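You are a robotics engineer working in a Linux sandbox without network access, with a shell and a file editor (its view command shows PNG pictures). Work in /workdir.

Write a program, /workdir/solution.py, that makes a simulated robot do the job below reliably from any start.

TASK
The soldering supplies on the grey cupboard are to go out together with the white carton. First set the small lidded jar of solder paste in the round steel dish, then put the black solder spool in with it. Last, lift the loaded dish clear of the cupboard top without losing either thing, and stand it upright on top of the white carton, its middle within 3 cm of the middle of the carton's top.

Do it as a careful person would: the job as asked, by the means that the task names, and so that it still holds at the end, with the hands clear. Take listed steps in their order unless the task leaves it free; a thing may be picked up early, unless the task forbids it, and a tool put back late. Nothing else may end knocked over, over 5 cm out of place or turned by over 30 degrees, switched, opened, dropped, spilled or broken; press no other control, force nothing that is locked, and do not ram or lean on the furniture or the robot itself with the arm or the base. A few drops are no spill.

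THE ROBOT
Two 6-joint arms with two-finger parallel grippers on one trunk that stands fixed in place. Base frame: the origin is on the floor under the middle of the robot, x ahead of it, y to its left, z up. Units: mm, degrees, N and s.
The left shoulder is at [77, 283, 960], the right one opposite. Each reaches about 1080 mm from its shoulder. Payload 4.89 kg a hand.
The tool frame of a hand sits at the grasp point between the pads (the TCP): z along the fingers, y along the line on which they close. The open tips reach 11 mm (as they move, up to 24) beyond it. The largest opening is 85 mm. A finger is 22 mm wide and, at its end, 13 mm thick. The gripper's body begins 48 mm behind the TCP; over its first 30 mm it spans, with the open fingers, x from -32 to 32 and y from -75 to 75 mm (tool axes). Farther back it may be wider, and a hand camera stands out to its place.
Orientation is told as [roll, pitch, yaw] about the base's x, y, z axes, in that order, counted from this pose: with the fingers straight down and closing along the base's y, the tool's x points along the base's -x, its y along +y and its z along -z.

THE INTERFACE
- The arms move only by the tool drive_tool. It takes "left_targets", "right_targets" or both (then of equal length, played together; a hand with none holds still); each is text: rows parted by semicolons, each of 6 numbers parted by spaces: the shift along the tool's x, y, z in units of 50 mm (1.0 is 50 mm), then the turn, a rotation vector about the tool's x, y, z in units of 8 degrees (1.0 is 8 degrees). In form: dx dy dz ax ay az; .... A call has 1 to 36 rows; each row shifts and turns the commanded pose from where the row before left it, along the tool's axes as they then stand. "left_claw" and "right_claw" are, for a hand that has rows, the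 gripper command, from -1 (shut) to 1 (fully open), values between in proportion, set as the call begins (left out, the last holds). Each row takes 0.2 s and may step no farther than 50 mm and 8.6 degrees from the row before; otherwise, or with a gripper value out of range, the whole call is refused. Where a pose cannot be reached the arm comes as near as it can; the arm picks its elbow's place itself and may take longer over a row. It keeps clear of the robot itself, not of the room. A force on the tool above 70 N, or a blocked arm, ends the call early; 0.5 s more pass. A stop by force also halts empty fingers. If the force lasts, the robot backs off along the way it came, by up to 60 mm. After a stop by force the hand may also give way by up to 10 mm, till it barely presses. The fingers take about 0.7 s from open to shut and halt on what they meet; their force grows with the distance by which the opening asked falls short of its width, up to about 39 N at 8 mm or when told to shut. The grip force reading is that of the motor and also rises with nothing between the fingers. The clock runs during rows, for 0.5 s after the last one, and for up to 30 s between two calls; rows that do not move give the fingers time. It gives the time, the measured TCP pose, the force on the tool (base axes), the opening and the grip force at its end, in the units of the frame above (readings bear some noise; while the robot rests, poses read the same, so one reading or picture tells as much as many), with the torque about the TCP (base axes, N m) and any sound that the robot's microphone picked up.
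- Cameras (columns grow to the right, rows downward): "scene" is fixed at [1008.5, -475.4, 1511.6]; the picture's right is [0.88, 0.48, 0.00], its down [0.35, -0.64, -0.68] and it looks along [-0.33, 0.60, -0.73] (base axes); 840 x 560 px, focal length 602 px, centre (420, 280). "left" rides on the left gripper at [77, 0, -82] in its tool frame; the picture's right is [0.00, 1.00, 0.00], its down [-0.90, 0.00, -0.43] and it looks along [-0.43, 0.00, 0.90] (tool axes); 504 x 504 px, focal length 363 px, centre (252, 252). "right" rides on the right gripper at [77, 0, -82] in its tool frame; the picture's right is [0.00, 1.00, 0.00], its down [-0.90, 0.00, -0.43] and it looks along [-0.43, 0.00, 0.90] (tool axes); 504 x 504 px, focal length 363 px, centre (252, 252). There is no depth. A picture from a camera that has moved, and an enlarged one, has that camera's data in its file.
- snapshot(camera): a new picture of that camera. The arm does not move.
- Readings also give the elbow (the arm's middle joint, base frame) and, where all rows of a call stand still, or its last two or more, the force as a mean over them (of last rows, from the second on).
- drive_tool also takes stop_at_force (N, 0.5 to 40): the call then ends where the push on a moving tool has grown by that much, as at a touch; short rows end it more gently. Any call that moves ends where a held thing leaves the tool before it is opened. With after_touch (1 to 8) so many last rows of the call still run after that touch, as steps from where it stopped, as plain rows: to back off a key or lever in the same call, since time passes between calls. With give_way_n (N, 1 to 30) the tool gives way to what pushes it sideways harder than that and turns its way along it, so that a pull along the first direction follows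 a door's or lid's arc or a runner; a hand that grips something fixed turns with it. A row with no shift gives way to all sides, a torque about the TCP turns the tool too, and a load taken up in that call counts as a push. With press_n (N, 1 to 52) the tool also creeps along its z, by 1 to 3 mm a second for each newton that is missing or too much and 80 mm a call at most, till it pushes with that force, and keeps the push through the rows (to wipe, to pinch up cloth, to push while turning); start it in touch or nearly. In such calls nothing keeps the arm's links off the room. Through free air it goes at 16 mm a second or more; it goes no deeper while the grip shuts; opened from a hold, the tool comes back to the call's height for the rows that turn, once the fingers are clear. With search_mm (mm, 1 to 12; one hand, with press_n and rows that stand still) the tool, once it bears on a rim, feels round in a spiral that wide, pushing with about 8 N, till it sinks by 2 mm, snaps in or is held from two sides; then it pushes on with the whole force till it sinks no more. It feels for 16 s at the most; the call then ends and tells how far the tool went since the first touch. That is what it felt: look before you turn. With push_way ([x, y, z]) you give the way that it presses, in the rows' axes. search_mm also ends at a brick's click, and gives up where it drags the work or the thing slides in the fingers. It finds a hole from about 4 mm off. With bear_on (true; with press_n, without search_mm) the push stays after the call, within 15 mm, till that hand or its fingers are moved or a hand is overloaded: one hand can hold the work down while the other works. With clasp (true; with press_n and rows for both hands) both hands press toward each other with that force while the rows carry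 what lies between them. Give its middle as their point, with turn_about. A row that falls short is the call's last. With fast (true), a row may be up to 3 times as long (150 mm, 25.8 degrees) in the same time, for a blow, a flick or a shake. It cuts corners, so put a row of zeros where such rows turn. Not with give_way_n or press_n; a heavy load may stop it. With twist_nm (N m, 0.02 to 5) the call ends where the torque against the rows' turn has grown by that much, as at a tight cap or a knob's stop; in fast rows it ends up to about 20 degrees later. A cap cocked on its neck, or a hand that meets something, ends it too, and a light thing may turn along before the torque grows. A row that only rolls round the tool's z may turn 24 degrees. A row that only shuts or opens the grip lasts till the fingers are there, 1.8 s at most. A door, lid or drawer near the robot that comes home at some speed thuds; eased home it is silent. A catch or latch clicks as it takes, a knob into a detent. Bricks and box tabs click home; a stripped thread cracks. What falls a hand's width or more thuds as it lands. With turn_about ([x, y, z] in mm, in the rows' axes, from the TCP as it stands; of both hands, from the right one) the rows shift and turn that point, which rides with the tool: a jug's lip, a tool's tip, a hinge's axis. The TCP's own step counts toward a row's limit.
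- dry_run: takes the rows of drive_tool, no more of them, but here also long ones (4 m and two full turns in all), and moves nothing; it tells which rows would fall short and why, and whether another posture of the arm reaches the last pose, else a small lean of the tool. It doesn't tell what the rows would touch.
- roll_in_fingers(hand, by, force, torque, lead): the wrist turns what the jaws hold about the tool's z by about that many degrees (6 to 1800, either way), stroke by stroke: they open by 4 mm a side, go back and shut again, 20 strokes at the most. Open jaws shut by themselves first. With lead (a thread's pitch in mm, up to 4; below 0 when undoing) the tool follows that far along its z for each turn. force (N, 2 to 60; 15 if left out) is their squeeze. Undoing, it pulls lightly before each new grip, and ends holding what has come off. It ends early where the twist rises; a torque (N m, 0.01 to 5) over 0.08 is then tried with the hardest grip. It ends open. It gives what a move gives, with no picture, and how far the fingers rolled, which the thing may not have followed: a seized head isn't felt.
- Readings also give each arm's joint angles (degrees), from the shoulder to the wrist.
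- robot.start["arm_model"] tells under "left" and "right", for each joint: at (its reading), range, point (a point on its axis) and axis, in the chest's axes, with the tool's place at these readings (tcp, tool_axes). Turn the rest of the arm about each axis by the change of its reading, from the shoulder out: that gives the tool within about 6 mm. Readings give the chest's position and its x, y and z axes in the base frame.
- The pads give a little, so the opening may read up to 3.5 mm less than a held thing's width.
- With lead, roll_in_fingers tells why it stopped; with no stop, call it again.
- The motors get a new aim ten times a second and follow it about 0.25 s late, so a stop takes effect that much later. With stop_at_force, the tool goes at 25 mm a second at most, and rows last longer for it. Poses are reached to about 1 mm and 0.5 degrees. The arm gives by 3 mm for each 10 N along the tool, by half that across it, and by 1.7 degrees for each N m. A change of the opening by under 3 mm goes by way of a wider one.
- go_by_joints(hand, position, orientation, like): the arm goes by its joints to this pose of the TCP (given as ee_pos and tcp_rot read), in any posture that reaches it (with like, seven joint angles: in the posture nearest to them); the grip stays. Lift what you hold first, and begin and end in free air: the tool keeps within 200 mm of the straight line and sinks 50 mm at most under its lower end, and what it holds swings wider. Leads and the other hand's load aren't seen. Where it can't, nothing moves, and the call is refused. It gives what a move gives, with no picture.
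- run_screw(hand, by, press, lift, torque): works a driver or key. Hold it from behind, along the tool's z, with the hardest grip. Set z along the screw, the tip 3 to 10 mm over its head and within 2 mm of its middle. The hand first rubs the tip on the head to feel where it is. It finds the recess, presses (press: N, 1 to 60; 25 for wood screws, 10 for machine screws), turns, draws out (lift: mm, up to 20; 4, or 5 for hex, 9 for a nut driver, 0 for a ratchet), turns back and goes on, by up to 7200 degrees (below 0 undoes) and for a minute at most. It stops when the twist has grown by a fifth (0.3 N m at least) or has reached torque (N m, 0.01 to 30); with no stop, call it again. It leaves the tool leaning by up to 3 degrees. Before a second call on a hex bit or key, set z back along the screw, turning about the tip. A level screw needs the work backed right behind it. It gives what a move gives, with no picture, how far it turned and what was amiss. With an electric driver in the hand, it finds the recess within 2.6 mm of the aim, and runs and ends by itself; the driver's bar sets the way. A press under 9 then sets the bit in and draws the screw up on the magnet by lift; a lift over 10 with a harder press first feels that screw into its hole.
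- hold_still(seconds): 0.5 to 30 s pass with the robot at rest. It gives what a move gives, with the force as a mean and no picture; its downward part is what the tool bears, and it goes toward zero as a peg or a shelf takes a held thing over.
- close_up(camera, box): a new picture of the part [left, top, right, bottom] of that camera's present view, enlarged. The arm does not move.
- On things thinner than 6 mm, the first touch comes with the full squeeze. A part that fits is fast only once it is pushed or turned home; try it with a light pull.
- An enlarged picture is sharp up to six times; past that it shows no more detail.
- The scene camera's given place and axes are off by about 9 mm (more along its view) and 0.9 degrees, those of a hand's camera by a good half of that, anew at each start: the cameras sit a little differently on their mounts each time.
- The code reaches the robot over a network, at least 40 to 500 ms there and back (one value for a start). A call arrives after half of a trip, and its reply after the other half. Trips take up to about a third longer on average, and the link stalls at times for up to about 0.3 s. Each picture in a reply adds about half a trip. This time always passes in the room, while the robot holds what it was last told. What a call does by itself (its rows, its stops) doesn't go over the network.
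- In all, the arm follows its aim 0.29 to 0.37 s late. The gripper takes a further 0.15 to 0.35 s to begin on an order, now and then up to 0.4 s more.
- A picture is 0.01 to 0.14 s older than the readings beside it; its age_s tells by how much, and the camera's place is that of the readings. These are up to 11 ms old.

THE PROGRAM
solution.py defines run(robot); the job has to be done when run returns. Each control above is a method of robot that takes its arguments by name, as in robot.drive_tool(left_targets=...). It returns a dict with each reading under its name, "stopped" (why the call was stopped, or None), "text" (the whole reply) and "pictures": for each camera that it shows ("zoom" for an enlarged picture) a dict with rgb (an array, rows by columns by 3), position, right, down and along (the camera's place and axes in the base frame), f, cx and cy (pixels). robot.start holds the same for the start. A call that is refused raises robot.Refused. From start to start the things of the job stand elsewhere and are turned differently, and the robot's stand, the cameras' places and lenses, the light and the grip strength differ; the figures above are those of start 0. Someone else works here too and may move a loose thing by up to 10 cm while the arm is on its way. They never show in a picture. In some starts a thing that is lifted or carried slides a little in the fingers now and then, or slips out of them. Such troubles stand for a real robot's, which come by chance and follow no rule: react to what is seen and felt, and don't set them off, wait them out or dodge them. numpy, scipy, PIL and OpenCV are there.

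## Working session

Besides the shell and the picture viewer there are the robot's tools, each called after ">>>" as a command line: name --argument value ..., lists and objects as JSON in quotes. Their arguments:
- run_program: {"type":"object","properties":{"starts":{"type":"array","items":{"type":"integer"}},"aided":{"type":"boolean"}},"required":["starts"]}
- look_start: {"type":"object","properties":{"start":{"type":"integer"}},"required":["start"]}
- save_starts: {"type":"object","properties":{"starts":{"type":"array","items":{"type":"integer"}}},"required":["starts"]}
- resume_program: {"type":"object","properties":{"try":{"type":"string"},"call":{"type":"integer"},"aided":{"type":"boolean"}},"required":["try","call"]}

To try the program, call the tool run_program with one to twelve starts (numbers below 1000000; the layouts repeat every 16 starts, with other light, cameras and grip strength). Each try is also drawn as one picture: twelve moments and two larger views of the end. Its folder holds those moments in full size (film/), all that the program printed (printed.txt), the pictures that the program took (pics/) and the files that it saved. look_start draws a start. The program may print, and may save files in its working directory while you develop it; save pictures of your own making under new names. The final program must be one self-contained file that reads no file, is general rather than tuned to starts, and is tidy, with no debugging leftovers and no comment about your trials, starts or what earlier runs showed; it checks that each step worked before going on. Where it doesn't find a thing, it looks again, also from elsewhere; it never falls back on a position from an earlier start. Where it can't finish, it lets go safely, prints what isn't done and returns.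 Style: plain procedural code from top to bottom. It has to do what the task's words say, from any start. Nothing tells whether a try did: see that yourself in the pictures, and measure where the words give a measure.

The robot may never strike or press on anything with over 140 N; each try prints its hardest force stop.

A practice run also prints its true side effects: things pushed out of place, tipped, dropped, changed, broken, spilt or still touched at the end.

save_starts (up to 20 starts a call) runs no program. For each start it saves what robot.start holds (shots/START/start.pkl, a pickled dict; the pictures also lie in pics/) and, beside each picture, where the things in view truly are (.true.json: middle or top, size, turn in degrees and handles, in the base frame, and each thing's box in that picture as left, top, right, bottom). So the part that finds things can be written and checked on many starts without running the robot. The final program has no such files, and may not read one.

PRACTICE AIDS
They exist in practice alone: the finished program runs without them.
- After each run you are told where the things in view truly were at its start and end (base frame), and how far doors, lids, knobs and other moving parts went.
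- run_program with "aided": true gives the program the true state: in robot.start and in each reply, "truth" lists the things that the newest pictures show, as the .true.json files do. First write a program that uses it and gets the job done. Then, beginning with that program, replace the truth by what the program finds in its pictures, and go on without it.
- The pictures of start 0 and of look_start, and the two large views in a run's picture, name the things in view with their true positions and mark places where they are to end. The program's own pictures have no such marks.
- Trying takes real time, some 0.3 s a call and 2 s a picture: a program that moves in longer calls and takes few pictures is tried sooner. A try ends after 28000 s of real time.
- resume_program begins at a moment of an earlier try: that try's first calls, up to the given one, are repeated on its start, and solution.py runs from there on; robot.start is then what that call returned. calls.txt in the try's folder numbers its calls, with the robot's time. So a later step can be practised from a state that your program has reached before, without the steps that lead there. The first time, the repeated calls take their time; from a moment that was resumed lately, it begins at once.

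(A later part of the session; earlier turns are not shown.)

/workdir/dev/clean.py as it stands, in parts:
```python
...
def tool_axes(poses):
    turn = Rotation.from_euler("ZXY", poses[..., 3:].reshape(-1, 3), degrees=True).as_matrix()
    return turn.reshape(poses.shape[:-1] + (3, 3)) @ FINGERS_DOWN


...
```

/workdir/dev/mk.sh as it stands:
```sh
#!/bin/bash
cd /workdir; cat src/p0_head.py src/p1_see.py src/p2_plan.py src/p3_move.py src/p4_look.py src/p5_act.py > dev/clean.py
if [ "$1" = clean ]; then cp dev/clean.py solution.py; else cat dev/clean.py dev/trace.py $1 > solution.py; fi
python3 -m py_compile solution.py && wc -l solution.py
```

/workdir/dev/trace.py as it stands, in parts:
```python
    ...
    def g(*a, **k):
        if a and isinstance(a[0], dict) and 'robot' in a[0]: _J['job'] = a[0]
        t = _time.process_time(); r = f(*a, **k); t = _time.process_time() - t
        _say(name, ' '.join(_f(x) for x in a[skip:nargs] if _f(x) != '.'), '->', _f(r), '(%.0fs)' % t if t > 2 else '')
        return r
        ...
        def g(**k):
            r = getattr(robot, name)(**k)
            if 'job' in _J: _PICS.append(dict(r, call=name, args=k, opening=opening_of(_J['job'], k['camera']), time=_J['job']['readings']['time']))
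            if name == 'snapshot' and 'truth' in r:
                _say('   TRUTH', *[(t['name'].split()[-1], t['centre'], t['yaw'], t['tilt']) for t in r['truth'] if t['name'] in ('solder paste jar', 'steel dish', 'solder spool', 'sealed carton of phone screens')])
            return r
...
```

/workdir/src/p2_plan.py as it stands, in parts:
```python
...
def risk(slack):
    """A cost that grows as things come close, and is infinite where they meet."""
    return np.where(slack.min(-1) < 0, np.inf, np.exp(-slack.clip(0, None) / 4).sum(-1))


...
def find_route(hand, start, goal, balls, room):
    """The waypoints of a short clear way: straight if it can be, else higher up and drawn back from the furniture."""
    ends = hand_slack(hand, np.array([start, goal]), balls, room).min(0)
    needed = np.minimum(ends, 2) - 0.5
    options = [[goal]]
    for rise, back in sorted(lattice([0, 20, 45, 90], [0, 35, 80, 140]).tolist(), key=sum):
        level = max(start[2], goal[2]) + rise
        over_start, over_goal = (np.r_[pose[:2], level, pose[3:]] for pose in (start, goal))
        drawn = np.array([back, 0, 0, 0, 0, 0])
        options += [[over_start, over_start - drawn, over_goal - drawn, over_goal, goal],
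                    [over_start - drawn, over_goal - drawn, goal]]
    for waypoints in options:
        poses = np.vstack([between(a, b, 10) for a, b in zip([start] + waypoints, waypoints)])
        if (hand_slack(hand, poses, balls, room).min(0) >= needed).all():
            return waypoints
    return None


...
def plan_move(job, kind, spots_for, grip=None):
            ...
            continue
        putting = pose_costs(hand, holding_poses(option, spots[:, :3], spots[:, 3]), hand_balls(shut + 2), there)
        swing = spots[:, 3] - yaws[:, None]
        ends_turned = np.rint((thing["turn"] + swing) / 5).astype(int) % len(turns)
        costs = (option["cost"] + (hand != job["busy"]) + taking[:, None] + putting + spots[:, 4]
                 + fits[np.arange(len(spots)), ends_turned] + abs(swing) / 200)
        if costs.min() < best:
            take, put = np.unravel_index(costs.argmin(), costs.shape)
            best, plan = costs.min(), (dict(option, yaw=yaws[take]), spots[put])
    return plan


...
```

```bash
cd /workdir; cat src/p4_look.py src/p5_act.py; cat dev/trace.py
```

```text
# ---------------------------------------------------------------- looking

def look(job, hand):
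    picture = job["robot"].snapshot(camera=hand)["pictures"][hand]
    return make_view(picture, job["mount"][hand], opening_of(job, hand))


def look_closer(job, hand, view, point, half_width):
    """An enlarged view of what lies around a point of the hand's present view."""
    size = len(view["light"])
    half = min(max(view["f"] * half_width / np.linalg.norm(point - view["origin"]), size / 12), size / 2)
    middle = project(view, point).clip(half, size - half)
    box = [int(value) for value in np.r_[middle - half, middle + half]]
    picture = job["robot"].close_up(camera=hand, box=box)["pictures"]["zoom"]
    return make_view(picture, job["mount"][hand], opening_of(job, hand))


def calibrate(job, hand):
    """Find how the hand's camera sits on its mount, from two pictures of the fingers that agree."""
    mounts = []
    for opening in (44, 64, 54, 34, 72):
        set_opening(job, hand, opening)
        mount, share = camera_mount(job["robot"].snapshot(camera=hand)["pictures"][hand], opening_of(job, hand))
        if share < 0.7:
            continue
        for earlier in mounts:
            if abs(mount - earlier)[:3].max() < 2 and abs(mount - earlier)[3:].max() < 0.8:
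                job["mount"][hand] = (mount + earlier) / 2
                return True
        mounts.append(mount)
    return False


def locate_cupboard(job):
    """Find the cupboard in the hands' first pictures; if it is not plain there, turn the hands and look again."""
    start = job["robot"].start
    views = [make_view(start["pictures"][hand], job["mount"][hand], start[hand + "_opening"]) for hand in SIDE]
    for pitch in (-12, -24, None):
        rough = find_corner(views, np.array([600.0, 420.0, 0.0]), (330, 200), 5)[0]
        job["corner"], match = find_corner(views, rough, (8, 8), 1)
        if match > 0.075:
            return True
        if pitch is not None:
            for hand in SIDE:
                move(job, hand, np.r_[job["aim"][hand][:5], pitch], 36)
            views = [look(job, hand) for hand in SIDE]
    return False


def go_and_look(job, point, distance, yaw):
    """Bring a hand's camera to see the point from about this far and with about this yaw. Gives the hand and its view."""
    angles = lattice(yaw + np.arange(-60, 61, 15), [0], np.arange(0, -41, -5))
    poses = np.c_[np.zeros((len(angles), 3)), angles]
    poses[:, :3] = point - tool_axes(poses) @ (CAMERA_PLACE + distance * np.array([-0.39, 0, 0.92]))
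    options = []
    for hand in SIDE:
        cost = (risk(hand_slack(hand, poses, hand_balls(WIDE_OPEN), room_without(job)) - 4)
                + abs(angles[:, 0] - yaw) / 20 + abs(angles[:, 2]) / 8 + 2 * (hand != job["busy"]))
        options += [(cost[i], hand, i) for i in np.argsort(cost)[:3] if np.isfinite(cost[i])]
    for _, hand, i in sorted(options):
        if bring(job, hand, poses[i], WIDE_OPEN):
            job["busy"] = hand
            drive(job, hand, poses[i][None])
            return hand, look(job, hand)
    return None, None


def identify(job, hand, view, kind, known):
    """Find a thing in the hand's present view and measure it in an enlarged one. Gives None if it is not plain."""
    if kind == "carton":
        return find_carton(view, job["corner"])
    levels = (TOP, TOP + HEIGHT["carton"])
    match, level, base = max((match, level, tuple(base)) for level in levels
                             for base, match in [spot_round(view, job["corner"], kind, level)])
    if match < {"jar": 0.55, "spool": 0.55, "dish": 0.4}[kind]:
        return None
    base = np.array(base)
    if kind != "dish" and "dish" in known and np.linalg.norm(base - known["dish"]["base"]) < 36:
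        sight = base + HEIGHT[kind] * UP - view["origin"]
        base = base + sight * DISH_FLOOR / sight[2]
    closer = look_closer(job, hand, view, base + HEIGHT[kind] * UP, {"jar": 30, "spool": 48, "dish": 64}[kind])
    base, share = measure_round(closer, kind, base, 8 if kind == "dish" else 2.5)
    if share < 0.6:
        return None
    thing = {"kind": kind, "base": base, "turn": 0.0}
    if kind == "spool":
        evidence = wire_evidence(closer, base)
        thing["turn"] = float(evidence.argmax())
        rival = evidence[abs(wrapped(np.arange(360) - thing["turn"])) > 15].max()
        thing["sure"] = evidence.max() > max(0.04, 1.6 * rival)
    return thing


def survey(job):
    """Look over the cupboard from one vantage after another until all four things are found. Gives the missing ones."""
    corner, found = job["corner"], {}
    vantages = list(VANTAGES)
    if "dish" in job["things"] and job["things"]["dish"]["base"][2] > TOP + 30:
        vantages.insert(0, (*(job["things"]["dish"]["base"] - corner)[:2], 0))
    job["bare"] = np.zeros((0, 3))
    for x, y, yaw in vantages:
        hand, view = go_and_look(job, corner + [x, y, TOP + 20], 340, yaw)
        if view is None:
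            continue
        if not job["things"] and not found:
            job["corner"] = find_corner([view], corner, (8, 8), 1)[0]
        job["bare"] = np.vstack([job["bare"], bare_places(view, job["corner"])])
        for kind in ("carton", "dish", "jar", "spool"):
            thing = None if kind in found else identify(job, hand, view, kind, found)
            if thing:
                found[kind] = thing
        if len(found) == len(HEIGHT):
            break
    job["things"] = found
    for yaw in (35, -35, 80):
        if "spool" in found and not found["spool"]["sure"] and not ("dish" in found and in_dish(job, "spool")):
            hand, view = go_and_look(job, found["spool"]["base"] + 20 * UP, 240, yaw)
            found["spool"] = (view and identify(job, hand, view, "spool", found)) or found["spool"]
    return [kind for kind in HEIGHT if kind not in found]


# ---------------------------------------------------------------- handling the things

def holds(job, hand, kind):
    return abs(opening_of(job, hand) - GRIPPED_WIDTH[kind]) < 3.5


def still_there(job, hand, kind):
    """Measure a thing afresh from where the hand is. Gives how far it is from where it was, or None if it is gone."""
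    thing = job["things"][kind]
    base, share = measure_round(look(job, hand), kind, thing["base"], 4)
    shift = base - thing["base"]
    if share < (0.3 if kind == "dish" else 0.6) or np.linalg.norm(shift) > 4.5:
        return None
    thing["base"] = base
    return shift


def take_hold(job, kind, grip):
    """Close the fingers on the thing, after a last look from just above it. Tells whether it is held."""
    hand, thing = grip["hand"], job["things"][kind]
    pose = holding_poses(grip, thing["base"], np.array([grip["yaw"]]))[0]
    if not bring(job, hand, raised(pose, 42), grip["opening"]):
        return False
    job["busy"] = hand
    shift = still_there(job, hand, kind)
    if shift is None:
        return False
    pose[:3] += shift
    offset = settle(job, hand, raised(pose, 36))
    if not move(job, hand, pose + offset, 5, stop_at_force=4):
        settle(job, hand, pose)
        set_opening(job, hand, 0)
        if holds(job, hand, kind):
            return True
        set_opening(job, hand, grip["opening"])
    move(job, hand, raised(job["aim"][hand], 50), 12)
    return False


def measure_held(job, kind, grip):
    """See where the jar or the spool sits in the fingers, as it may have slid; the grip is updated."""
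    hand = grip["hand"]
    view = look(job, hand)
    yaw = job["aim"][hand][3]
    expected = view["tcp"] + turned(grip["held"], yaw)
    fits = [measure_round(view, kind, expected - sunk * UP, 4, 0.05) for sunk in (0, 5, 10)]
    base, share = max(fits, key=lambda fit: fit[1])
    if share > 0.5:
        grip["held"] = turned(base - view["tcp"], -yaw)


def target_moved(job, grip, kind):
    """Look at the dish or the carton that a held thing is to go to: False if in place, True if found elsewhere, else None."""
    hand, before = grip["hand"], job["things"][kind]
    if kind == "dish" and still_there(job, hand, kind) is not None:
        return False
    for attempt in range(3):
        if attempt:
            higher = job["aim"][hand] + [-25, 0, 55, 0, 0, 0]
            if arm_balls(hand, higher)[1] < 0 or move(job, hand, higher, 15):
                break
        view = look(job, hand)
        blank_round(view, job["holding"][1], view["tcp"] + turned(grip["held"], job["aim"][hand][3]))
        thing = identify(job, hand, view, kind, {})
        if thing:
            job["things"][kind] = thing
            moved = np.linalg.norm(thing["base"] - before["base"]) > 8
            if moved and kind == "dish":
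                for other in ("jar", "spool"):
                    if np.linalg.norm(job["things"][other]["base"] - before["base"]) < 32:
                        job["things"][other]["base"] += thing["base"] - before["base"]
                        job["things"][other] = identify(job, hand, look(job, hand), other, job["things"]) or job["things"][other]
            return bool(moved)
    return None


def set_down(job, hand, kind, pose):
    """Lower the held thing until it touches, and let go if that is where it should. Tells whether it was let go."""
    offset = settle(job, hand, np.r_[pose[:2], measured_pose(job, hand)[2], pose[3:]])
    if not move(job, hand, pose + offset + [0, 0, 6, 0, 0, 0], 5, stop_at_force=3):
        offset = settle(job, hand, pose + [0, 0, 6, 0, 0, 0])
        move(job, hand, pose + offset - [0, 0, 9, 0, 0, 0], 1.5, stop_at_force=3)
    if holds(job, hand, kind) and measured_pose(job, hand)[2] > pose[2] + 8:
        return False
    let_go(job, hand, kind)
    return True


def let_go(job, hand, kind):
    """Open the fingers just enough and draw them up and out."""
    set_opening(job, hand, GRIPPED_WIDTH[kind] + (11 if kind == "dish" else 5.5))
    move(job, hand, raised(job["aim"][hand], 48), 10)
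    job["holding"] = None


def carry(job, kind, spots_for, grip, spot):
    """Take a thing to its spot. If anything is amiss it is left standing, for the next survey to sort out."""
    if not take_hold(job, kind, grip):
        return
    hand, thing = grip["hand"], job["things"][kind]
    job["holding"] = (hand, kind)
    along = carried_with(job, kind)
    target = {dish_spots: "dish", carton_spots: "carton"}.get(spots_for)
    home = np.r_[thing["base"], grip["yaw"], 0]
    for attempt in range(5):
        # The thing travels low, just over the rim of the dish or the top of the carton.
        level = max(spot[2] + (12 if kind == "dish" else 42), thing["base"][2] + 42)
        now = job["aim"][hand]
        bottom = now[2] + grip["held"][2]
        if bottom < level - 5 and move(job, hand, now + [0, 0, level - bottom, 0, 0, 0], 12):
            break
        outline = outline_balls({"kind": kind, "base": grip["held"], "turn": thing["turn"] - grip["yaw"]}, -3)
        outline[:, :3] = outline[:, :3] @ tool_axes(np.r_[0, 0, 0, 0, now[4:]])
        balls = np.vstack([hand_balls(GRIPPED_WIDTH[kind]), outline])
        over = holding_poses(grip, np.r_[spot[:2], level], spot[3:4])[0]
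        arrived = holds(job, hand, kind) and travel(job, hand, over, balls, room_without(job, *along), 16)
        if not holds(job, hand, kind):
            break
        plan = None
        if arrived:
            if kind != "dish":
                measure_held(job, kind, grip)
            before = job["things"][target]["base"] if target else 0
            moved = target_moved(job, grip, target) if target else False
            if moved is False:
                base = spot[:3] + (job["things"][target]["base"] - before if target else 0)
                if set_down(job, hand, kind, holding_poses(grip, base, spot[3:4])[0]):
                    thing["base"] = base
                    return
            elif moved and attempt < 3:
                plan = plan_move(job, kind, spots_for, grip)
        if plan:
            spot = plan[1]
        else:
            spot, target = home, None
    put_away(job)


def put_away(job):
    """Whatever a hand may still hold is lowered until it touches, and let go."""
    if job["holding"]:
        hand, kind = job["holding"]
        if opening_of(job, hand) > 2.5:
            pose = job["aim"][hand]
            move(job, hand, np.r_[pose[:2], TOP + 15, pose[3:]], 3, stop_at_force=3)
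        let_go(job, hand, kind)


def drag(job, kind, hand, pose, way):
    """Rest a fingertip on top of the thing and draw it along the way."""
    if not bring(job, hand, raised(pose, 25), 44):
        return
    shift = still_there(job, hand, kind)
    if shift is None:
        return
    set_opening(job, hand, 4)
    offset = settle(job, hand, raised(pose, 9) + np.r_[shift, 0, 0, 0]) + np.r_[shift, 0, 0, 0]
    if move(job, hand, raised(pose, -7) + offset, 1.5, stop_at_force=3):
        goal = job["aim"][hand] + np.r_[way, 0, 0, 0]
        move(job, hand, goal, 4, press_n=4, push_way=list(-UP @ tool_axes(goal)))
        job["aim"][hand][:3] = measured_pose(job, hand)[:3]
    move(job, hand, raised(job["aim"][hand], 40), 10)


# ---------------------------------------------------------------- the job

def next_step(job):
    """Which thing has to go where next, or None when all is done."""
    things = job["things"]
    jar_out = np.linalg.norm((things["jar"]["base"] - things["dish"]["base"])[:2])
    if not in_dish(job, "jar") or (jar_out < 19.5 and not in_dish(job, "spool")):
        return "jar", dish_spots
    if not in_dish(job, "spool"):
        return "spool", dish_spots
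    if np.linalg.norm(things["dish"]["base"] - things["carton"]["base"] - HEIGHT["carton"] * UP) > 18:
        return "dish", carton_spots
    return None


def work(job):
    """Survey, do the next step, and survey again to check it, until all is done. Gives what is left undone, if anything."""
    if not all(calibrate(job, hand) for hand in SIDE):
        return "nothing is done: a hand's camera could not be calibrated"
    if not locate_cupboard(job):
        return "nothing is done: the cupboard was not found"
    for attempts_left in range(11, -1, -1):
        missing = survey(job)
        if missing:
            return "the job is not finished: could not find the " + " or the ".join(missing)
        step = next_step(job)
        if step is None:
            return None
        kind, spots_for = step
        undone = "the dish is not on the carton" + ("" if kind == "dish" else f", and the {kind} is not in its place in the dish")
        if not attempts_left:
            return undone + ": it failed too often"
        plan = plan_move(job, kind, spots_for)
        if not plan and kind != "dish":
            spots_for = table_spots
            plan = plan_move(job, kind, spots_for)
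        if plan:
            carry(job, kind, spots_for, *plan)
            continue
        plan = kind != "dish" and plan_drag(job, kind)
        if not plan:
            return undone + f": there is no clear way to move the {kind}"
        drag(job, kind, *plan)


def run(robot):
    job = {"robot": robot, "readings": robot.start, "mount": {}, "corner": None, "things": {}, "busy": "left", "holding": None}
    job["aim"] = {hand: measured_pose(job, hand) for hand in SIDE}
    try:
        undone = work(job)
    except robot.Refused as refusal:
        undone = f"the job is not finished: the robot refused a call ({refusal})"
        put_away(job)
    if job["corner"] is not None:
        for hand in SIDE:
            park(job, hand)
    print(undone or "The jar and the spool are in the dish, and the dish stands on the middle of the carton.")


# ======== development tracing ========
import time as _time, pickle as _pickle, types as _types
_out = open('trace.txt', 'w'); _J = {}; _PICS = []
def _f(x):
    if isinstance(x, np.ndarray): return '[' + ' '.join('%.1f' % v for v in x.ravel()[:6]) + ']'
    if isinstance(x, (float, np.floating)): return '%.2f' % x
    if isinstance(x, dict):
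        if 'light' in x or 'robot' in x: return '.'
        return '{' + ' '.join('%s' % _f(v) for k, v in x.items()) + '}'
    if isinstance(x, (tuple, list)): return '(' + ' '.join(_f(v) for v in x) + ')'
    if callable(x): return x.__name__
    return str(x)
def _say(*a):
    print('%5.1f' % _J['job']['readings']['time'] if 'job' in _J else '', *a, file=_out, flush=True)
def _trace(name, nargs=9, skip=0):
    f = globals()[name]
    def g(*a, **k):
        if a and isinstance(a[0], dict) and 'robot' in a[0]: _J['job'] = a[0]
        t = _time.process_time(); r = f(*a, **k); t = _time.process_time() - t
        _say(name, ' '.join(_f(x) for x in a[skip:nargs] if _f(x) != '.'), '->', _f(r), '(%.0fs)' % t if t > 2 else '')
        return r
    g.__name__ = name; globals()[name] = g
for _n, _k, _s in [('calibrate', 2, 0), ('find_corner', 0, 0), ('survey', 0, 0), ('identify', 4, 3), ('spot_round', 4, 2), ('measure_round', 3, 0), ('plan_move', 3, 0), ('plan_drag', 2, 0),
               ('take_hold', 2, 0), ('still_there', 3, 2), ('target_moved', 3, 2), ('set_down', 4, 2), ('put_away', 0, 0), ('drag', 2, 0), ('settle', 0, 0), ('find_carton', 0, 0), ('go_and_look', 4, 0)]:
    _trace(_n, _k, _s)
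_fr = find_route
def find_route(hand, start, goal, balls, room):
    r = _fr(hand, start, goal, balls, room)
    if r is None or len(r) > 1: _say('route', hand, _f(start), _f(r), _f(goal) if r is None else '')
    return r
_run = run
def run(robot):
    def drive_tool(**k):
        r = robot.drive_tool(**k); h = 'left' if 'left_targets' in k else 'right'
        if r['stopped'] or h + '_claw' in k or 'stop_at_force' in k or 'press_n' in k:
            _say('   drive', h, r[h + '_ee_pos'], r[h + '_tcp_rot'], 'F', r[h + '_ft_force'], 'open', r[h + '_opening'], (r['stopped'] or '')[:90])
        return r
    def pic(name):
        def g(**k):
            r = getattr(robot, name)(**k)
            if 'job' in _J: _PICS.append(dict(r, call=name, args=k, opening=opening_of(_J['job'], k['camera']), time=_J['job']['readings']['time']))
            if name == 'snapshot' and 'truth' in r:
                _say('   TRUTH', *[(t['name'].split()[-1], t['centre'], t['yaw'], t['tilt']) for t in r['truth'] if t['name'] in ('solder paste jar', 'steel dish', 'solder spool', 'sealed carton of phone screens')])
            return r
        return g
    try:
        _run(_types.SimpleNamespace(start=robot.start, Refused=robot.Refused, drive_tool=drive_tool, snapshot=pic('snapshot'), close_up=pic('close_up')))
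    finally:
        _pickle.dump(dict(log=_PICS, mount=_J['job']['mount'], corner=_J['job']['corner']), open('log.pkl', 'wb'))
```

```bash
cd /workdir; grep -v 'spot_round\|find_corner' runs/012_start51/trace.txt | cut -c1-210 | sed -n '1,400p' | awk '$1>=100 || $1==""' | head -150
```

```text
101.7 take_hold spool -> True 
108.0    TRUTH ('jar', [776.0, 67.0, 818.0], -94.0, 0) ('dish', [800.0, 64.0, 818.0], 17.0, 0) ('spool', [809.0, 58.0, 861.0], 0.0, 1) ('screens', [830.0, -140.0, 830.0], -90.0, 0)
108.0 measure_round spool [813.9 63.2 846.6] -> ([814.5 63.2 846.1] 0.76) 
108.0 measure_round spool [813.9 63.2 841.6] -> ([814.5 63.2 846.1] 0.76) 
108.0 measure_round spool [813.9 63.2 836.6] -> ([814.2 61.9 832.4] 0.24) 
108.0    TRUTH ('jar', [776.0, 67.0, 818.0], -94.0, 0) ('dish', [800.0, 64.0, 818.0], 17.0, 0) ('spool', [809.0, 58.0, 861.0], 0.0, 1) ('screens', [830.0, -140.0, 830.0], -90.0, 0)
108.0 measure_round dish [799.4 64.6 799.9] -> ([800.5 64.2 800.0] 0.46) 
108.0 still_there dish -> [1.1 -0.3 0.1] 
108.0 target_moved dish -> False 
112.2 settle  -> [0.3 -0.2 -0.1 0.0 0.0 0.0] 
112.2    drive left [814.3, 61.4, 861.8] [-0.1, 0.3, -10.2] F [-0.5, 0.2, -0.3] open 40.5 stopped in row 5 (left hand): the force on the tool changed by as much as was asked; the c
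114.0 set_down spool [814.7 61.7 834.2 -10.0 0.0 0.0] -> False 
119.8    TRUTH ('jar', [774.0, 68.0, 818.0], -94.0, 0) ('dish', [799.0, 64.0, 818.0], 17.0, 0) ('spool', [906.0, 153.0, 858.0], 60.0, 9) ('screens', [830.0, -140.0, 830.0], -90.0, 0)
119.8 measure_round spool [906.2 161.9 842.0] -> ([912.3 170.3 831.0] 0.33) 
119.8 measure_round spool [906.2 161.9 837.0] -> ([900.1 154.2 848.3] 0.28) 
119.8 measure_round spool [906.2 161.9 832.0] -> ([906.0 161.7 827.4] 0.31) 
123.7 settle  -> [-0.5 0.4 -0.7 0.0 0.0 0.0] 
123.7    drive left [906.2, 161.6, 835.7] [0.0, -0.2, 49.7] F [0.0, -0.7, -0.6] open 40.5 
126.1 settle  -> [-0.3 0.1 -0.3 0.0 0.0 0.0] 
126.1    drive left [905.8, 161.6, 831.5] [0.0, -0.2, 49.7] F [-0.8, 0.5, 0.2] open 40.5 stopped in row 6 (left hand): the force on the tool changed by as much as was asked; the c
128.0    drive left [905.9, 161.6, 831.7] [0.0, -0.1, 49.7] F [-1.3, 0.3, -0.1] open 45.6 
131.4 set_down spool [906.4 161.3 830.0 50.0 0.0 0.0] -> True 
133.9    drive left [808.3, 70.7, 1050.5] [0.0, -0.2, 0.1] F [-0.5, -0.1, -0.1] open 85.3 
136.7    TRUTH ('jar', [774.0, 68.0, 818.0], -94.0, 0) ('dish', [799.0, 64.0, 818.0], 17.0, 0) ('spool', [906.0, 154.0, 815.0], 59.0, 0) ('screens', [830.0, -140.0, 830.0], -90.0, 0)
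136.7 go_and_look [862.0 70.0 820.0] 340 0 -> (left .) 
136.7 find_carton  -> {carton [829.1 -140.2 800.0] 89.58} 
136.7 identify carton -> {carton [829.1 -140.2 800.0] 89.58} 
136.7 measure_round dish [797.0 61.0 800.0] -> ([798.9 64.8 799.9] 0.93) 
136.7 identify dish -> {dish [798.9 64.8 799.9] 0.00} 
136.7 measure_round jar [773.4 68.0 804.0] -> ([773.5 68.4 804.0] 1.00) 
136.7 identify jar -> {jar [773.5 68.4 804.0] 0.00} 
136.7 measure_round spool [905.0 161.0 800.0] -> ([904.9 161.1 800.0] 1.00) 
136.7 identify spool -> {spool [904.9 161.1 800.0] 280.00 True} 
136.7 survey  -> () 
136.7 plan_move spool dish_spots -> ({left 0 0 [0.0 0.0 -29.7] 53.50 0.04 50.00} [813.9 64.8 803.9 0.0 0.0]) (2s)
143.8    drive left [902.8, 159.6, 872.5] [-0.1, 0.0, 50.2] F [0.3, 0.6, 0.3] open 53.1 
145.4    TRUTH ('jar', [774.0, 68.0, 818.0], -94.0, 0) ('dish', [799.0, 64.0, 818.0], 17.0, 0) ('spool', [906.0, 154.0, 815.0], 59.0, 0) ('screens', [830.0, -140.0, 830.0], -90.0, 0)
145.4 measure_round spool [904.9 161.1 800.0] -> ([904.8 161.2 799.9] 0.99) 
145.4 still_there spool -> [-0.1 0.1 -0.1] 
146.9 settle  -> [1.7 1.3 -0.7 0.0 0.0 0.0] 
146.9    drive left [907.2, 162.1, 829.6] [0.0, 0.0, 50.2] F [-0.8, -0.4, 0.4] open 53.1 
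152.5 settle  -> [-0.8 0.5 -0.8 0.0 0.0 0.0] 
152.5    drive left [904.5, 160.8, 829.8] [-0.1, 0.0, 50.2] F [0.3, -0.5, -0.4] open 40.2 
154.9 take_hold spool -> True 
160.6    TRUTH ('jar', [774.0, 68.0, 818.0], -94.0, 0) ('dish', [799.0, 64.0, 818.0], 17.0, 0) ('spool', [811.0, 61.0, 860.0], 9.0, 0) ('screens', [830.0, -140.0, 830.0], -90.0, 0)
160.6 measure_round spool [814.5 65.9 845.6] -> ([815.1 66.0 845.3] 0.73) 
160.6 measure_round spool [814.5 65.9 840.6] -> ([815.1 66.0 845.3] 0.73) 
160.6 measure_round spool [814.5 65.9 835.6] -> ([813.9 64.1 834.3] 0.26) 
160.6    TRUTH ('jar', [774.0, 68.0, 818.0], -94.0, 0) ('dish', [799.0, 64.0, 818.0], 17.0, 0) ('spool', [811.0, 61.0, 860.0], 9.0, 0) ('screens', [830.0, -140.0, 830.0], -90.0, 0)
160.6 measure_round dish [798.9 64.8 799.9] -> ([799.5 64.4 799.9] 0.49) 
160.6 still_there dish -> [0.5 -0.4 -0.0] 
160.6 target_moved dish -> False 
162.7 settle  -> [-0.6 -0.6 0.4 0.0 0.0 0.0] 
162.7    drive left [813.7, 62.1, 839.9] [0.0, -0.2, 0.4] F [0.0, -0.1, -1.1] open 40.2 
167.4 settle  -> [-0.7 1.1 -0.7 0.0 0.0 0.0] 
167.4    drive left [812.8, 65.2, 833.8] [-0.1, -0.2, 0.4] F [0.5, 0.3, -0.5] open 40.2 stopped in row 6 (left hand): the force on the tool changed by as much as was asked; the c
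169.3    drive left [813.3, 65.3, 833.8] [0.0, -0.2, 0.4] F [-0.6, 0.8, 0.0] open 45.1 
172.6 set_down spool [813.9 64.3 833.9 0.0 0.0 0.0] -> True 
174.6    drive left [808.3, 68.2, 1050.3] [0.0, -0.1, -0.1] F [-0.2, 0.3, 0.0] open 85.2 
177.4    TRUTH ('jar', [775.0, 68.0, 818.0], -94.0, 0) ('dish', [800.0, 65.0, 818.0], 17.0, 0) ('spool', [810.0, 60.0, 819.0], 9.0, 0) ('screens', [830.0, -140.0, 830.0], -90.0, 0)
177.4 go_and_look [862.0 70.0 820.0] 340 0 -> (left .) 
177.4 find_carton  -> {carton [828.9 -140.3 800.0] 89.38} 
177.4 identify carton -> {carton [828.9 -140.3 800.0] 89.38} 
177.4 measure_round dish [798.0 61.0 800.0] -> ([799.8 65.2 799.9] 0.93) 
177.4 identify dish -> {dish [799.8 65.2 799.9] 0.00} 
177.4 measure_round jar [774.4 68.9 804.0] -> ([774.3 68.5 804.0] 1.00) 
177.4 identify jar -> {jar [774.3 68.5 804.0] 0.00} 
177.4 measure_round spool [813.9 66.0 804.0] -> ([813.9 66.2 804.0] 1.00) 
177.4 identify spool -> {spool [813.9 66.2 804.0] 233.00 True} 
177.4 survey  -> () 
177.4 plan_move dish carton_spots -> ({left -8.30 -10 [2.2 -48.0 -36.6] 18.50 0.04 10.00} [828.9 -140.3 860.0 10.0 0.0]) 
183.4    drive left [788.1, 118.1, 879.3] [-8.4, -9.9, 11.2] F [-0.1, 0.2, 0.3] open 18.1 
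185.1    TRUTH ('jar', [775.0, 68.0, 818.0], -94.0, 0) ('dish', [800.0, 65.0, 818.0], 17.0, 0) ('spool', [810.0, 60.0, 819.0], 9.0, 0) ('screens', [830.0, -140.0, 830.0], -90.0, 0)
185.1 measure_round dish [799.8 65.2 799.9] -> ([800.0 64.8 799.7] 0.61) 
185.1 still_there dish -> [0.2 -0.3 -0.2] 
188.7 settle  -> [-2.0 -0.3 0.3 0.0 0.0 0.0] 
188.7    drive left [788.0, 112.3, 836.9] [-8.4, -9.8, 11.2] F [0.2, 0.0, -0.2] open 18.1 
193.3 settle  -> [-0.7 -0.1 0.4 0.0 0.0 0.0] 
193.3    drive left [789.2, 111.8, 835.9] [-8.3, -9.9, 11.2] F [-0.6, -0.1, -0.1] open 5.6 
194.9 take_hold dish -> True 
200.7    TRUTH ('jar', [804.0, -137.0, 889.0], -94.0, 1) ('dish', [829.0, -140.0, 888.0], 18.0, 1) ('spool', [839.0, -144.0, 889.0], 10.0, 1) ('screens', [830.0, -140.0, 830.0], -90.0, 0)
200.7 find_carton  -> {carton [830.6 -139.6 800.0] 90.28} 
200.7 identify carton -> {carton [830.6 -139.6 800.0] 90.28} 
200.7 target_moved carton -> False 
202.5 settle  -> [-0.1 0.8 2.2 0.0 0.0 0.0] 
202.5    drive left [820.6, -92.8, 903.8] [-8.5, -9.8, 11.3] F [-0.1, 0.2, -0.2] open 5.6 
206.8 settle  -> [-0.5 0.4 1.2 0.0 0.0 0.0] 
206.8    drive left [819.5, -93.5, 895.9] [-8.6, -9.9, 11.3] F [0.4, -0.2, 0.7] open 4.9 stopped in row 8 (left hand): the force on the tool changed by as much as was asked; the c
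209.2    drive left [820.6, -93.1, 895.8] [-8.6, -9.9, 11.3] F [0.0, 0.7, -0.1] open 17.0 
212.5 set_down dish [820.1 -92.7 896.6 10.0 -8.3 -10.0] -> True 
214.3    drive left [720.8, -136.3, 1028.8] [0.2, -14.8, -0.1] F [0.2, -0.2, -0.2] open 84.7 
217.5    TRUTH ('jar', [805.0, -136.0, 878.0], -94.0, 0) ('dish', [830.0, -139.0, 878.0], 18.0, 0) ('spool', [840.0, -143.0, 879.0], 10.0, 0) ('screens', [830.0, -140.0, 830.0], -90.0, 0)
217.5 go_and_look [830.6 -139.6 820.0] 340 0 -> (left .) 
217.5 find_carton  -> {carton [830.6 -140.0 800.0] 89.83} 
217.5 identify carton -> {carton [830.6 -140.0 800.0] 89.83} 
217.5 measure_round dish [831.0 -139.0 860.0] -> ([830.1 -138.3 860.0] 0.58) 
217.5 identify dish -> None 
217.5 measure_round jar [808.0 -135.0 860.0] -> ([808.1 -135.3 860.1] 1.00) 
217.5 identify jar -> {jar [808.1 -135.3 860.1] 0.00} 
217.5 measure_round spool [850.0 -137.0 860.0] -> ([848.8 -137.2 860.2] 0.71) 
217.5 identify spool -> {spool [848.8 -137.2 860.2] 234.00 False} 
223.8    TRUTH ('jar', [805.0, -136.0, 878.0], -94.0, 0) ('dish', [830.0, -139.0, 878.0], 18.0, 0) ('spool', [840.0, -143.0, 879.0], 10.0, 0) ('screens', [830.0, -140.0, 830.0], -90.0, 0)
223.8 go_and_look [862.0 70.0 820.0] 340 0 -> (left .) 
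223.8 measure_round dish [966.0 67.0 860.0] -> ([967.1 65.0 860.0] 0.29) 
223.8 identify dish -> None 
232.4    drive right [804.9, -143.0, 1049.3] [0.0, 0.0, 0.0] F [-0.1, 0.6, -0.3] open 85.2 
235.2    TRUTH ('jar', [805.0, -136.0, 878.0], -94.0, 0) ('dish', [830.0, -139.0, 878.0], 18.0, 0) ('spool', [840.0, -143.0, 879.0], 10.0, 0) ('screens', [830.0, -140.0, 830.0], -90.0, 0)
235.2 go_and_look [862.0 -140.0 820.0] 340 0 -> (right .) 
235.2 measure_round dish [841.0 -138.0 800.0] -> ([841.4 -138.6 800.0] 0.38) 
235.2 identify dish -> None 
240.4    TRUTH ('jar', [805.0, -136.0, 878.0], -94.0, 0) ('dish', [830.0, -139.0, 878.0], 18.0, 0) ('spool', [840.0, -143.0, 879.0], 10.0, 0) ('screens', [830.0, -140.0, 830.0], -90.0, 0)
240.4 go_and_look [872.0 280.0 820.0] 340 20 -> (right .) 
240.4 measure_round dish [987.0 244.0 800.0] -> ([989.2 241.9 800.0] 0.32) 
240.4 identify dish -> None 
251.2    TRUTH ('jar', [805.0, -136.0, 878.0], -94.0, 0) ('dish', [830.0, -139.0, 878.0], 18.0, 0) ('spool', [840.0, -143.0, 879.0], 10.0, 0) ('screens', [830.0, -140.0, 830.0], -90.0, 0)
251.2 go_and_look [922.0 90.0 820.0] 340 -30 -> (left .) 
251.2 measure_round dish [960.0 -46.0 800.0] -> ([967.7 -41.7 800.0] 0.25) 
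251.2 identify dish -> None 
256.8    TRUTH ('jar', [805.0, -136.0, 878.0], -94.0, 0) ('dish', [830.0, -139.0, 878.0], 18.0, 0) ('spool', [840.0, -143.0, 879.0], 10.0, 0) ('screens', [830.0, -140.0, 830.0], -90.0, 0)
256.8 go_and_look [792.0 140.0 820.0] 340 45 -> (left .) 
256.8 identify dish -> None 
265.8    TRUTH ('jar', [805.0, -136.0, 878.0], -94.0, 0) ('dish', [830.0, -139.0, 878.0], 18.0, 0) ('spool', [840.0, -143.0, 879.0], 10.0, 0) ('screens', [830.0, -140.0, 830.0], -90.0, 0)
265.8 go_and_look [902.0 -100.0 820.0] 340 30 -> (right .) 
265.8 measure_round dish [827.0 -141.0 860.0] -> ([829.7 -137.6 859.9] 0.64) 
265.8 identify dish -> {dish [829.7 -137.6 859.9] 0.00} 
265.8 survey  -> () (5s)
```

```bash
cd /workdir; grep -v 'spot_round\|find_corner' runs/012_start52/trace.txt | cut -c1-210 | awk '$1>=70 && $1<125' | head -60; ls runs/012_start52 runs/012_start52/pics | head -70; cat runs/012_start52/printed.txt
```

```text
 76.2    drive left [802.7, 183.3, 873.0] [-0.3, 0.2, -119.8] F [0.4, 0.6, -0.6] open 53.2 
 77.7    TRUTH ('jar', [825.0, 53.0, 818.0], -100.0, 0) ('dish', [849.0, 49.0, 818.0], -90.0, 0) ('spool', [804.0, 183.0, 815.0], 176.0, 0) ('screens', [830.0, -140.0, 830.0], -90.0, 0)
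 77.7 measure_round spool [800.0 178.7 800.0] -> ([799.4 177.8 799.9] 0.97) 
 77.7 still_there spool -> [-0.6 -0.9 -0.1] 
 79.4 settle  -> [0.0 0.6 -1.4 0.0 0.0 0.0] 
 79.4    drive left [801.7, 183.7, 829.5] [-0.3, 0.2, -119.8] F [0.2, 0.2, 0.7] open 53.2 
 83.1 settle  -> [0.6 -0.5 -1.0 0.0 0.0 0.0] 
 83.1    drive left [802.0, 182.5, 829.4] [-0.3, 0.2, -119.8] F [0.1, 0.0, 0.8] open 40.3 
 85.4 take_hold spool -> True 
 87.1    drive left [848.9, 68.2, 876.4] [-0.2, 0.4, -46.6] F [0.1, -1.1, 1.0] open 0.1 stopped in row 26 (left hand): the held thing left the tool; the commanded pose is now the
 93.0    drive left [848.9, 68.6, 876.7] [-0.2, 0.3, -46.7] F [0.9, -0.7, 0.7] open 46.5 
 96.7 put_away  -> None 
 99.2    drive left [807.8, 74.6, 1050.5] [-0.1, -0.2, -0.3] F [0.1, 0.0, 0.2] open 85.1 
102.5    TRUTH ('jar', [826.0, 39.0, 818.0], -99.0, 0) ('dish', [849.0, 49.0, 818.0], -90.0, 0) ('spool', [859.0, 61.0, 819.0], -78.0, 0) ('screens', [830.0, -140.0, 830.0], -90.0, 0)
102.5 go_and_look [863.0 73.0 820.0] 340 0 -> (left .) 
102.5 find_carton  -> {carton [830.4 -141.2 800.0] 89.73} 
102.5 identify carton -> {carton [830.4 -141.2 800.0] 89.73} 
102.5 measure_round dish [844.0 50.0 800.0] -> ([849.9 48.7 800.0] 0.86) 
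102.5 identify dish -> {dish [849.9 48.7 800.0] 0.00} 
102.5 measure_round jar [826.7 38.5 804.0] -> ([826.4 38.6 804.0] 1.00) 
102.5 identify jar -> {jar [826.4 38.6 804.0] 0.00} 
102.5 measure_round spool [866.3 57.2 804.0] -> ([865.8 57.1 804.0] 1.00) 
102.5 identify spool -> {spool [865.8 57.1 804.0] 145.00 True} 
102.5 survey  -> () 
102.5 plan_move dish carton_spots -> ({right 8.30 -10 [2.2 48.0 -36.6] 12.50 1.54 40.00} [830.4 -141.2 860.0 30.0 0.0]) 
110.7 route right [340.0 -250.0 1080.0 0.0 0.0 0.0] ([260.0 -250.0 1080.0 0.0 0.0 0.0] [803.0 5.8 1080.0 40.0 8.3 -10.0] [883.0 5.8 878.6 40.0 8.3 -10.0]) 
119.7    drive right [881.6, 8.0, 877.8] [8.3, -9.9, 38.7] F [-0.3, 0.1, 0.0] open 12.3 
121.5    TRUTH ('jar', [826.0, 39.0, 818.0], -99.0, 0) ('dish', [849.0, 49.0, 818.0], -90.0, 0) ('spool', [859.0, 61.0, 819.0], -78.0, 0) ('screens', [830.0, -140.0, 830.0], -90.0, 0)
121.5 measure_round dish [849.9 48.7 800.0] -> ([850.3 50.8 800.2] 0.46) 
121.5 still_there dish -> [0.4 2.1 0.2] 
runs/012_start52:
calls.txt
film
film.png
log.pkl
pics
printed.txt
solution.py
trace.txt

runs/012_start52/pics:
000_left.json
000_left.png
000_right.json
000_right.png
000_scene.json
000_scene.png
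002_left.json
002_left.png
004_left.json
004_left.png
007_right.json
007_right.png
009_right.json
009_right.png
011_right.json
011_right.png
018_left.json
018_left.png
019_zoom.json
019_zoom.png
020_zoom.json
020_zoom.png
021_zoom.json
021_zoom.png
025_left.json
025_left.png
039_left.json
039_left.png
040_left.json
040_left.png
053_left.json
053_left.png
055_zoom.json
055_zoom.png
056_zoom.json
056_zoom.png
057_zoom.json
057_zoom.png
061_left.json
061_left.png
077_left.json
077_left.png
078_zoom.json
078_zoom.png
079_zoom.json
079_zoom.png
081_zoom.json
081_zoom.png
089_right.json
089_right.png
103_right.json
103_right.png
118_right.json
118_right.png
119_zoom.json
119_zoom.png
120_zoom.json
120_zoom.png
121_zoom.json
The jar and the spool are in the dish, and the dish stands on the middle of the carton.
```

```bash
cd /workdir; ls runs/012_start51/pics | grep zoom.png | tr '\n' ' '; cat dev/mont.py; cat dev/t6.py; cat dev/t7.py
```

```text
017_zoom.png 018_zoom.png 019_zoom.png 024_zoom.png 061_zoom.png 062_zoom.png 063_zoom.png 073_zoom.png 074_zoom.png 075_zoom.png 117_zoom.png 118_zoom.png 119_zoom.png 148_zoom.png 149_zoom.png 150_zoom.png 180_zoom.png 181_zoom.png 182_zoom.png 186_zoom.png 193_zoom.png 197_zoom.png 203_zoom.png 212_zoom.png import sys
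from PIL import Image
out=sys.argv[1]; cols=int(sys.argv[2]); sc=float(sys.argv[3]); ims=[Image.open(f).convert('RGB') for f in sys.argv[4:]]
ims=[i.resize((int(i.width*sc),int(i.height*sc)),Image.LANCZOS) for i in ims]
w=max(i.width for i in ims); h=max(i.height for i in ims); rows=(len(ims)+cols-1)//cols
M=Image.new('RGB',(w*cols,h*rows))
for k,i in enumerate(ims): M.paste(i,((k%cols)*w,(k//cols)*h))
M.save(out)
import json,time,sys
exec(open('dev/clean.py').read())
np.set_printoptions(precision=1,suppress=True,linewidth=200)
def world(s):
    T={}
    for c in ['scene','left','right']:
        for t in json.load(open(f'shots/{s}/pics/000_{c}.true.json'))['things']: T[t['name']]=t
    th={}
    for k,n in {'jar':'solder paste jar','spool':'solder spool','dish':'steel dish','carton':'sealed carton of phone screens'}.items():
        th[k]={'kind':k,'base':np.array([*T[n]['centre'][:2],800.]),'turn':float(T[n]['yaw']) if k=='carton' else 0.}
    th['spool']['turn']=(T['solder spool']['yaw']+224.)%360; th['spool']['base']-=6*heading(th['spool']['turn'])
    c=th['jar']['base']*[1,1,0]-[187,-270,0]
    bare=c+lattice(np.arange(50,200,16),np.arange(-480,-225,16),[800])
    return {'things':th,'corner':c,'busy':'left','bare':bare}
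def sim(job,verbose=True):
    out=[]
    for i in range(8):
        step=next_step(job)
        if step is None: return True,out
        kind,sf=step; t=time.time(); plan=plan_move(job,kind,sf)
        if not plan and kind!='dish': sf=table_spots; plan=plan_move(job,kind,sf)
        th=job['things'][kind]
        if plan:
            g,sp=plan; d=sp[:3]-job['things']['dish']['base']
            out.append('%s>%s %s p%d y%d>%d o%d%s %.0fs'%(kind,sf.__name__[:4],g['hand'][0],g['pitch'],g['yaw'],sp[3],g['opening']-GRIPPED_WIDTH[kind],' l%d'%g['lean'] if kind=='dish' else ' r%.0f'%np.hypot(*d[:2]),time.time()-t))
            for k in carried_with(job,kind)[1:]: job['things'][k]['base']=sp[:3]+turned(job['things'][k]['base']-th['base'],sp[3]-g['yaw'])
            th['base']=sp[:3].copy(); th['turn']+=sp[3]-g['yaw']; job['busy']=g['hand']
        else:
            plan=kind!='dish' and plan_drag(job,kind)
            if not plan: out.append('STUCK '+kind); return False,out
            out.append('drag %s %s %s'%(kind,plan[1][3:],plan[2][:2])); th['base']=th['base']+plan[2]
    return False,out
if __name__=='__main__':
    for s in range(16):
        ok,out=sim(world(s)); print(s,ok,' | '.join(out),flush=True)
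import pickle,sys
exec(open('dev/clean.py').read())
np.set_printoptions(precision=1,suppress=True,linewidth=200)
_fe=fit_edges
def fit_edges(*a,**k):
    r=_fe(*a,**k); print('     ',np.array(a[3]),r[0],r[1][:60].reshape(-1,2).sum(0),r[1][60:].reshape(-1,2).sum(0)); return r
ims=[]
for run in ['011_start48','011_start49']:
  D=pickle.load(open(f'runs/{run}/log.pkl','rb')); n=0
  for r in D['log']:
    if r['call']=='snapshot' and r['opening']<8 and n<2:
        n+=1; h=r['args']['camera']; v=make_view(r['pictures'][h],D['mount'][h],r['opening']); d=[t for t in r['truth'] if t['name']=='steel dish'][0]
        blank_round(v,'dish',np.array(d['centre'])-18*UP); print(d['centre'],d['tilt'],find_carton(v,D['corner']))
        im=r['pictures'][h]['rgb'].copy(); im[np.isnan(v['light'])]//=3; ims.append(im)
cv2.imwrite('dev/a.png',cv2.resize(np.hstack(ims)[...,::-1],None,fx=.7,fy=.7))
```

```bash
cd /workdir; P=runs/012_start51/pics; python3 dev/mont.py dev/a.png 3 0.8 $P/148_zoom.png $P/180_zoom.png $P/212_zoom.png; ls $P | tail -42 | grep png | tr '\n' ' '
```

```text
147_left.png 148_zoom.png 149_zoom.png 150_zoom.png 154_left.png 165_left.png 179_left.png 180_zoom.png 181_zoom.png 182_zoom.png 185_left.png 186_zoom.png 192_right.png 193_zoom.png 196_right.png 197_zoom.png 202_left.png 203_zoom.png 207_left.png 211_right.png 212_zoom.png 
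```

View /workdir/dev/a.png

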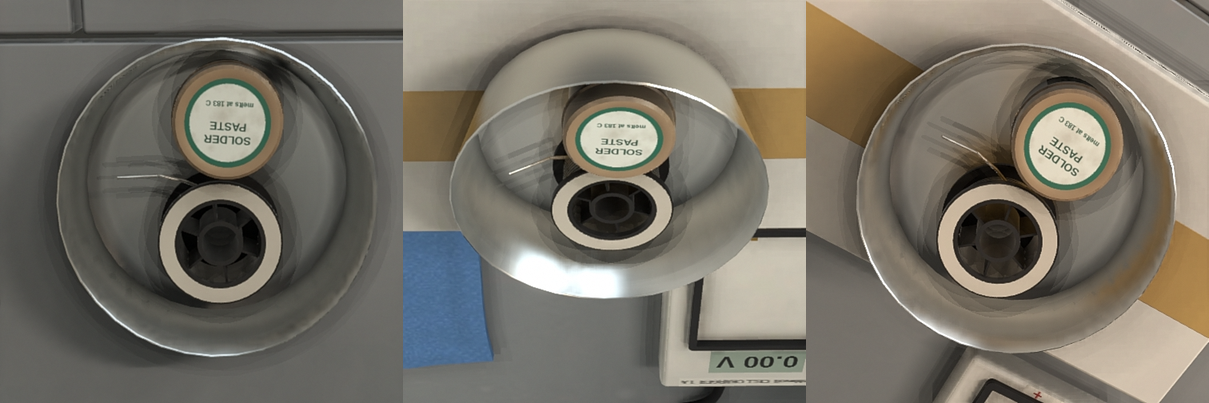

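```bash
cd /workdir; python3 - <<'E'
import re
def sub(f,a,b):
    s=open(f).read(); assert s.count(a)==1,(f,a,s.count(a)); open(f,'w').write(s.replace(a,b))
sub('src/p4_look.py','''    if share < 0.6:
        return None
    thing =''','''    if share < (0.48 if kind == "dish" else 0.6):
        return None
    thing =''')
sub('src/p2_plan.py','''    return np.where(slack.min(-1) < 0, np.inf, np.exp(-slack.clip(0, None) / 4).sum(-1))''',
'''    near = slack.clip(0, None)
    return np.where(slack.min(-1) < 0, np.inf, (np.exp(-near / 4) + np.exp(-near)).sum(-1))''')
sub('src/p2_plan.py','''        options += [[over_start, over_start - drawn, over_goal - drawn, over_goal, goal],
                    [over_start - drawn, over_goal - drawn, goal]]''','''        options += [[over_goal - drawn, goal], [over_start - drawn, goal], [over_start - drawn, over_goal - drawn, goal],
                    [over_start, over_start - drawn, over_goal - drawn, over_goal, goal]]''')
sub('src/p2_plan.py','''            best, plan = costs.min(), (dict(option, yaw=yaws[take]), spots[put])''','''            best, plan = costs.min(), (dict(option, yaw=yaws[take], total=costs.min()), spots[put])''')
sub('dev/t6.py',"""%.0fs'%(kind""","""c%.1f s%.0f %.0fs'%(kind""")
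sub('dev/t6.py',"""np.hypot(*d[:2]),time.time()-t))""","""np.hypot(*d[:2]),g['total'],(g['held']@tool_axes(np.r_[0,0,0,0,g['lean'],g['pitch']]))[0]+(26 if kind=='jar' else 18)*0,time.time()-t))""")
E
dev/mk.sh; python3 dev/t6.py
```

```text
1052 solution.py
0 True jar>dish l p-10 y0>-10 o13 r24 c3.4 s10 1s | spool>dish l p0 y-20>10 o13 r18 c5.0 s-6 2s | dish>cart l p-10 y10>10 o13 l-8 c3.3 s5 1s
1 True jar>dish l p-10 y0>-10 o13 r24 c3.4 s10 1s | spool>dish l p-10 y60>0 o13 r16 c5.6 s-2 3s | dish>cart l p-10 y0>20 o13 l-8 c2.8 s5 1s
2 True jar>dish l p-10 y0>-10 o13 r24 c3.4 s10 1s | spool>dish l p0 y-120>-40 o13 r18 c7.2 s-6 3s | dish>cart l p-10 y-30>0 o13 l-8 c2.9 s5 1s
3 True jar>dish l p-10 y0>-10 o13 r24 c3.4 s10 2s | drag spool [ 15.   0. -40.] [-45.   0.] | spool>dish l p0 y60>10 o13 r18 c6.2 s-6 2s | dish>cart l p-10 y10>10 o13 l-8 c3.3 s5 1s
4 True jar>dish l p-10 y0>-10 o13 r24 c3.4 s10 2s | spool>dish l p0 y-120>-30 o13 r16 c7.2 s-6 3s | dish>cart l p0 y-20>30 o13 l-8 c3.5 s0 1s
5 True jar>dish l p-10 y0>-10 o13 r24 c3.4 s10 2s | spool>dish l p0 y140>-10 o13 r17 c7.2 s-6 3s | dish>cart l p-10 y0>0 o13 l-8 c1.8 s5 1s
6 True jar>dish l p-10 y-10>-10 o13 r24 c4.1 s10 2s | spool>dish l p-20 y0>0 o13 r18 c5.3 s1 3s | dish>cart l p-10 y0>20 o13 l-8 c2.7 s5 1s
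7 True jar>dish l p-10 y0>-10 o13 r24 c3.4 s10 2s | spool>dish l p0 y0>0 o13 r18 c4.8 s-6 3s | dish>cart l p-10 y0>20 o13 l-8 c2.7 s5 1s
8 True jar>dish l p-10 y0>-10 o13 r24 c3.4 s10 2s | spool>tabl l p-20 y-30>-150 o13 r131 c10.5 s6 4s | spool>dish l p0 y-20>10 o13 r18 c4.8 s-6 3s | dish>cart l p-10 y10>10 o13 l-8 c3.3 s5 1s
9 True jar>dish l p-10 y0>-10 o13 r24 c3.6 s10 2s | spool>tabl l p-40 y60>110 o13 r347 c11.0 s6 6s | spool>dish l p40 y-150>150 o13 r16 c17.0 s-12 2s | dish>cart l p-10 y-30>0 o7 l-8 c4.8 s5 1s
10 True jar>dish l p-10 y0>-10 o13 r24 c3.6 s10 2s | spool>tabl l p-10 y30>140 o13 r156 c8.1 s-2 4s | spool>dish l p0 y-10>0 o13 r18 c5.2 s-6 2s | dish>cart l p-10 y0>0 o13 l-8 c2.3 s5 1s
11 True jar>dish l p-10 y0>-10 o13 r24 c3.4 s10 4s | drag spool [  0.   0. -50.] [-45.   0.] | spool>dish l p-10 y-20>-30 o13 r18 c7.5 s-2 3s | dish>cart l p0 y-30>-30 o7 l-8 c4.0 s0 2s
12 True jar>dish l p-10 y0>-10 o13 r24 c3.5 s10 2s | spool>dish r p-20 y50>0 o13 r18 c7.2 s1 2s | dish>cart r p-10 y0>0 o13 l-8 c2.3 s5 1s
13 True jar>dish l p-20 y-10>-10 o13 r24 c3.9 s14 1s | spool>tabl l p-30 y-10>-30 o13 r131 c14.2 s9 3s | spool>tabl l p-10 y0>-120 o13 r155 c6.9 s3 4s | spool>dish l p-20 y60>-40 o13 r18 c7.4 s1 2s | dish>cart l p-20 y-30>0 o13 l-8 c3.7 s10 1s
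14 True jar>dish l p-10 y0>-10 o13 r24 c3.4 s10 2s | spool>tabl l p-30 y30>30 o13 r115 c8.4 s9 3s | spool>dish l p-10 y0>10 o13 r18 c4.9 s-2 2s | dish>cart l p-10 y10>10 o13 l-8 c3.5 s5 1s
15 True jar>dish l p-10 y0>-10 o13 r24 c3.4 s10 3s | spool>dish l p0 y-70>10 o13 r18 c5.5 s-6 3s | dish>cart l p-10 y10>10 o13 l-8 c3.3 s5 2s
```

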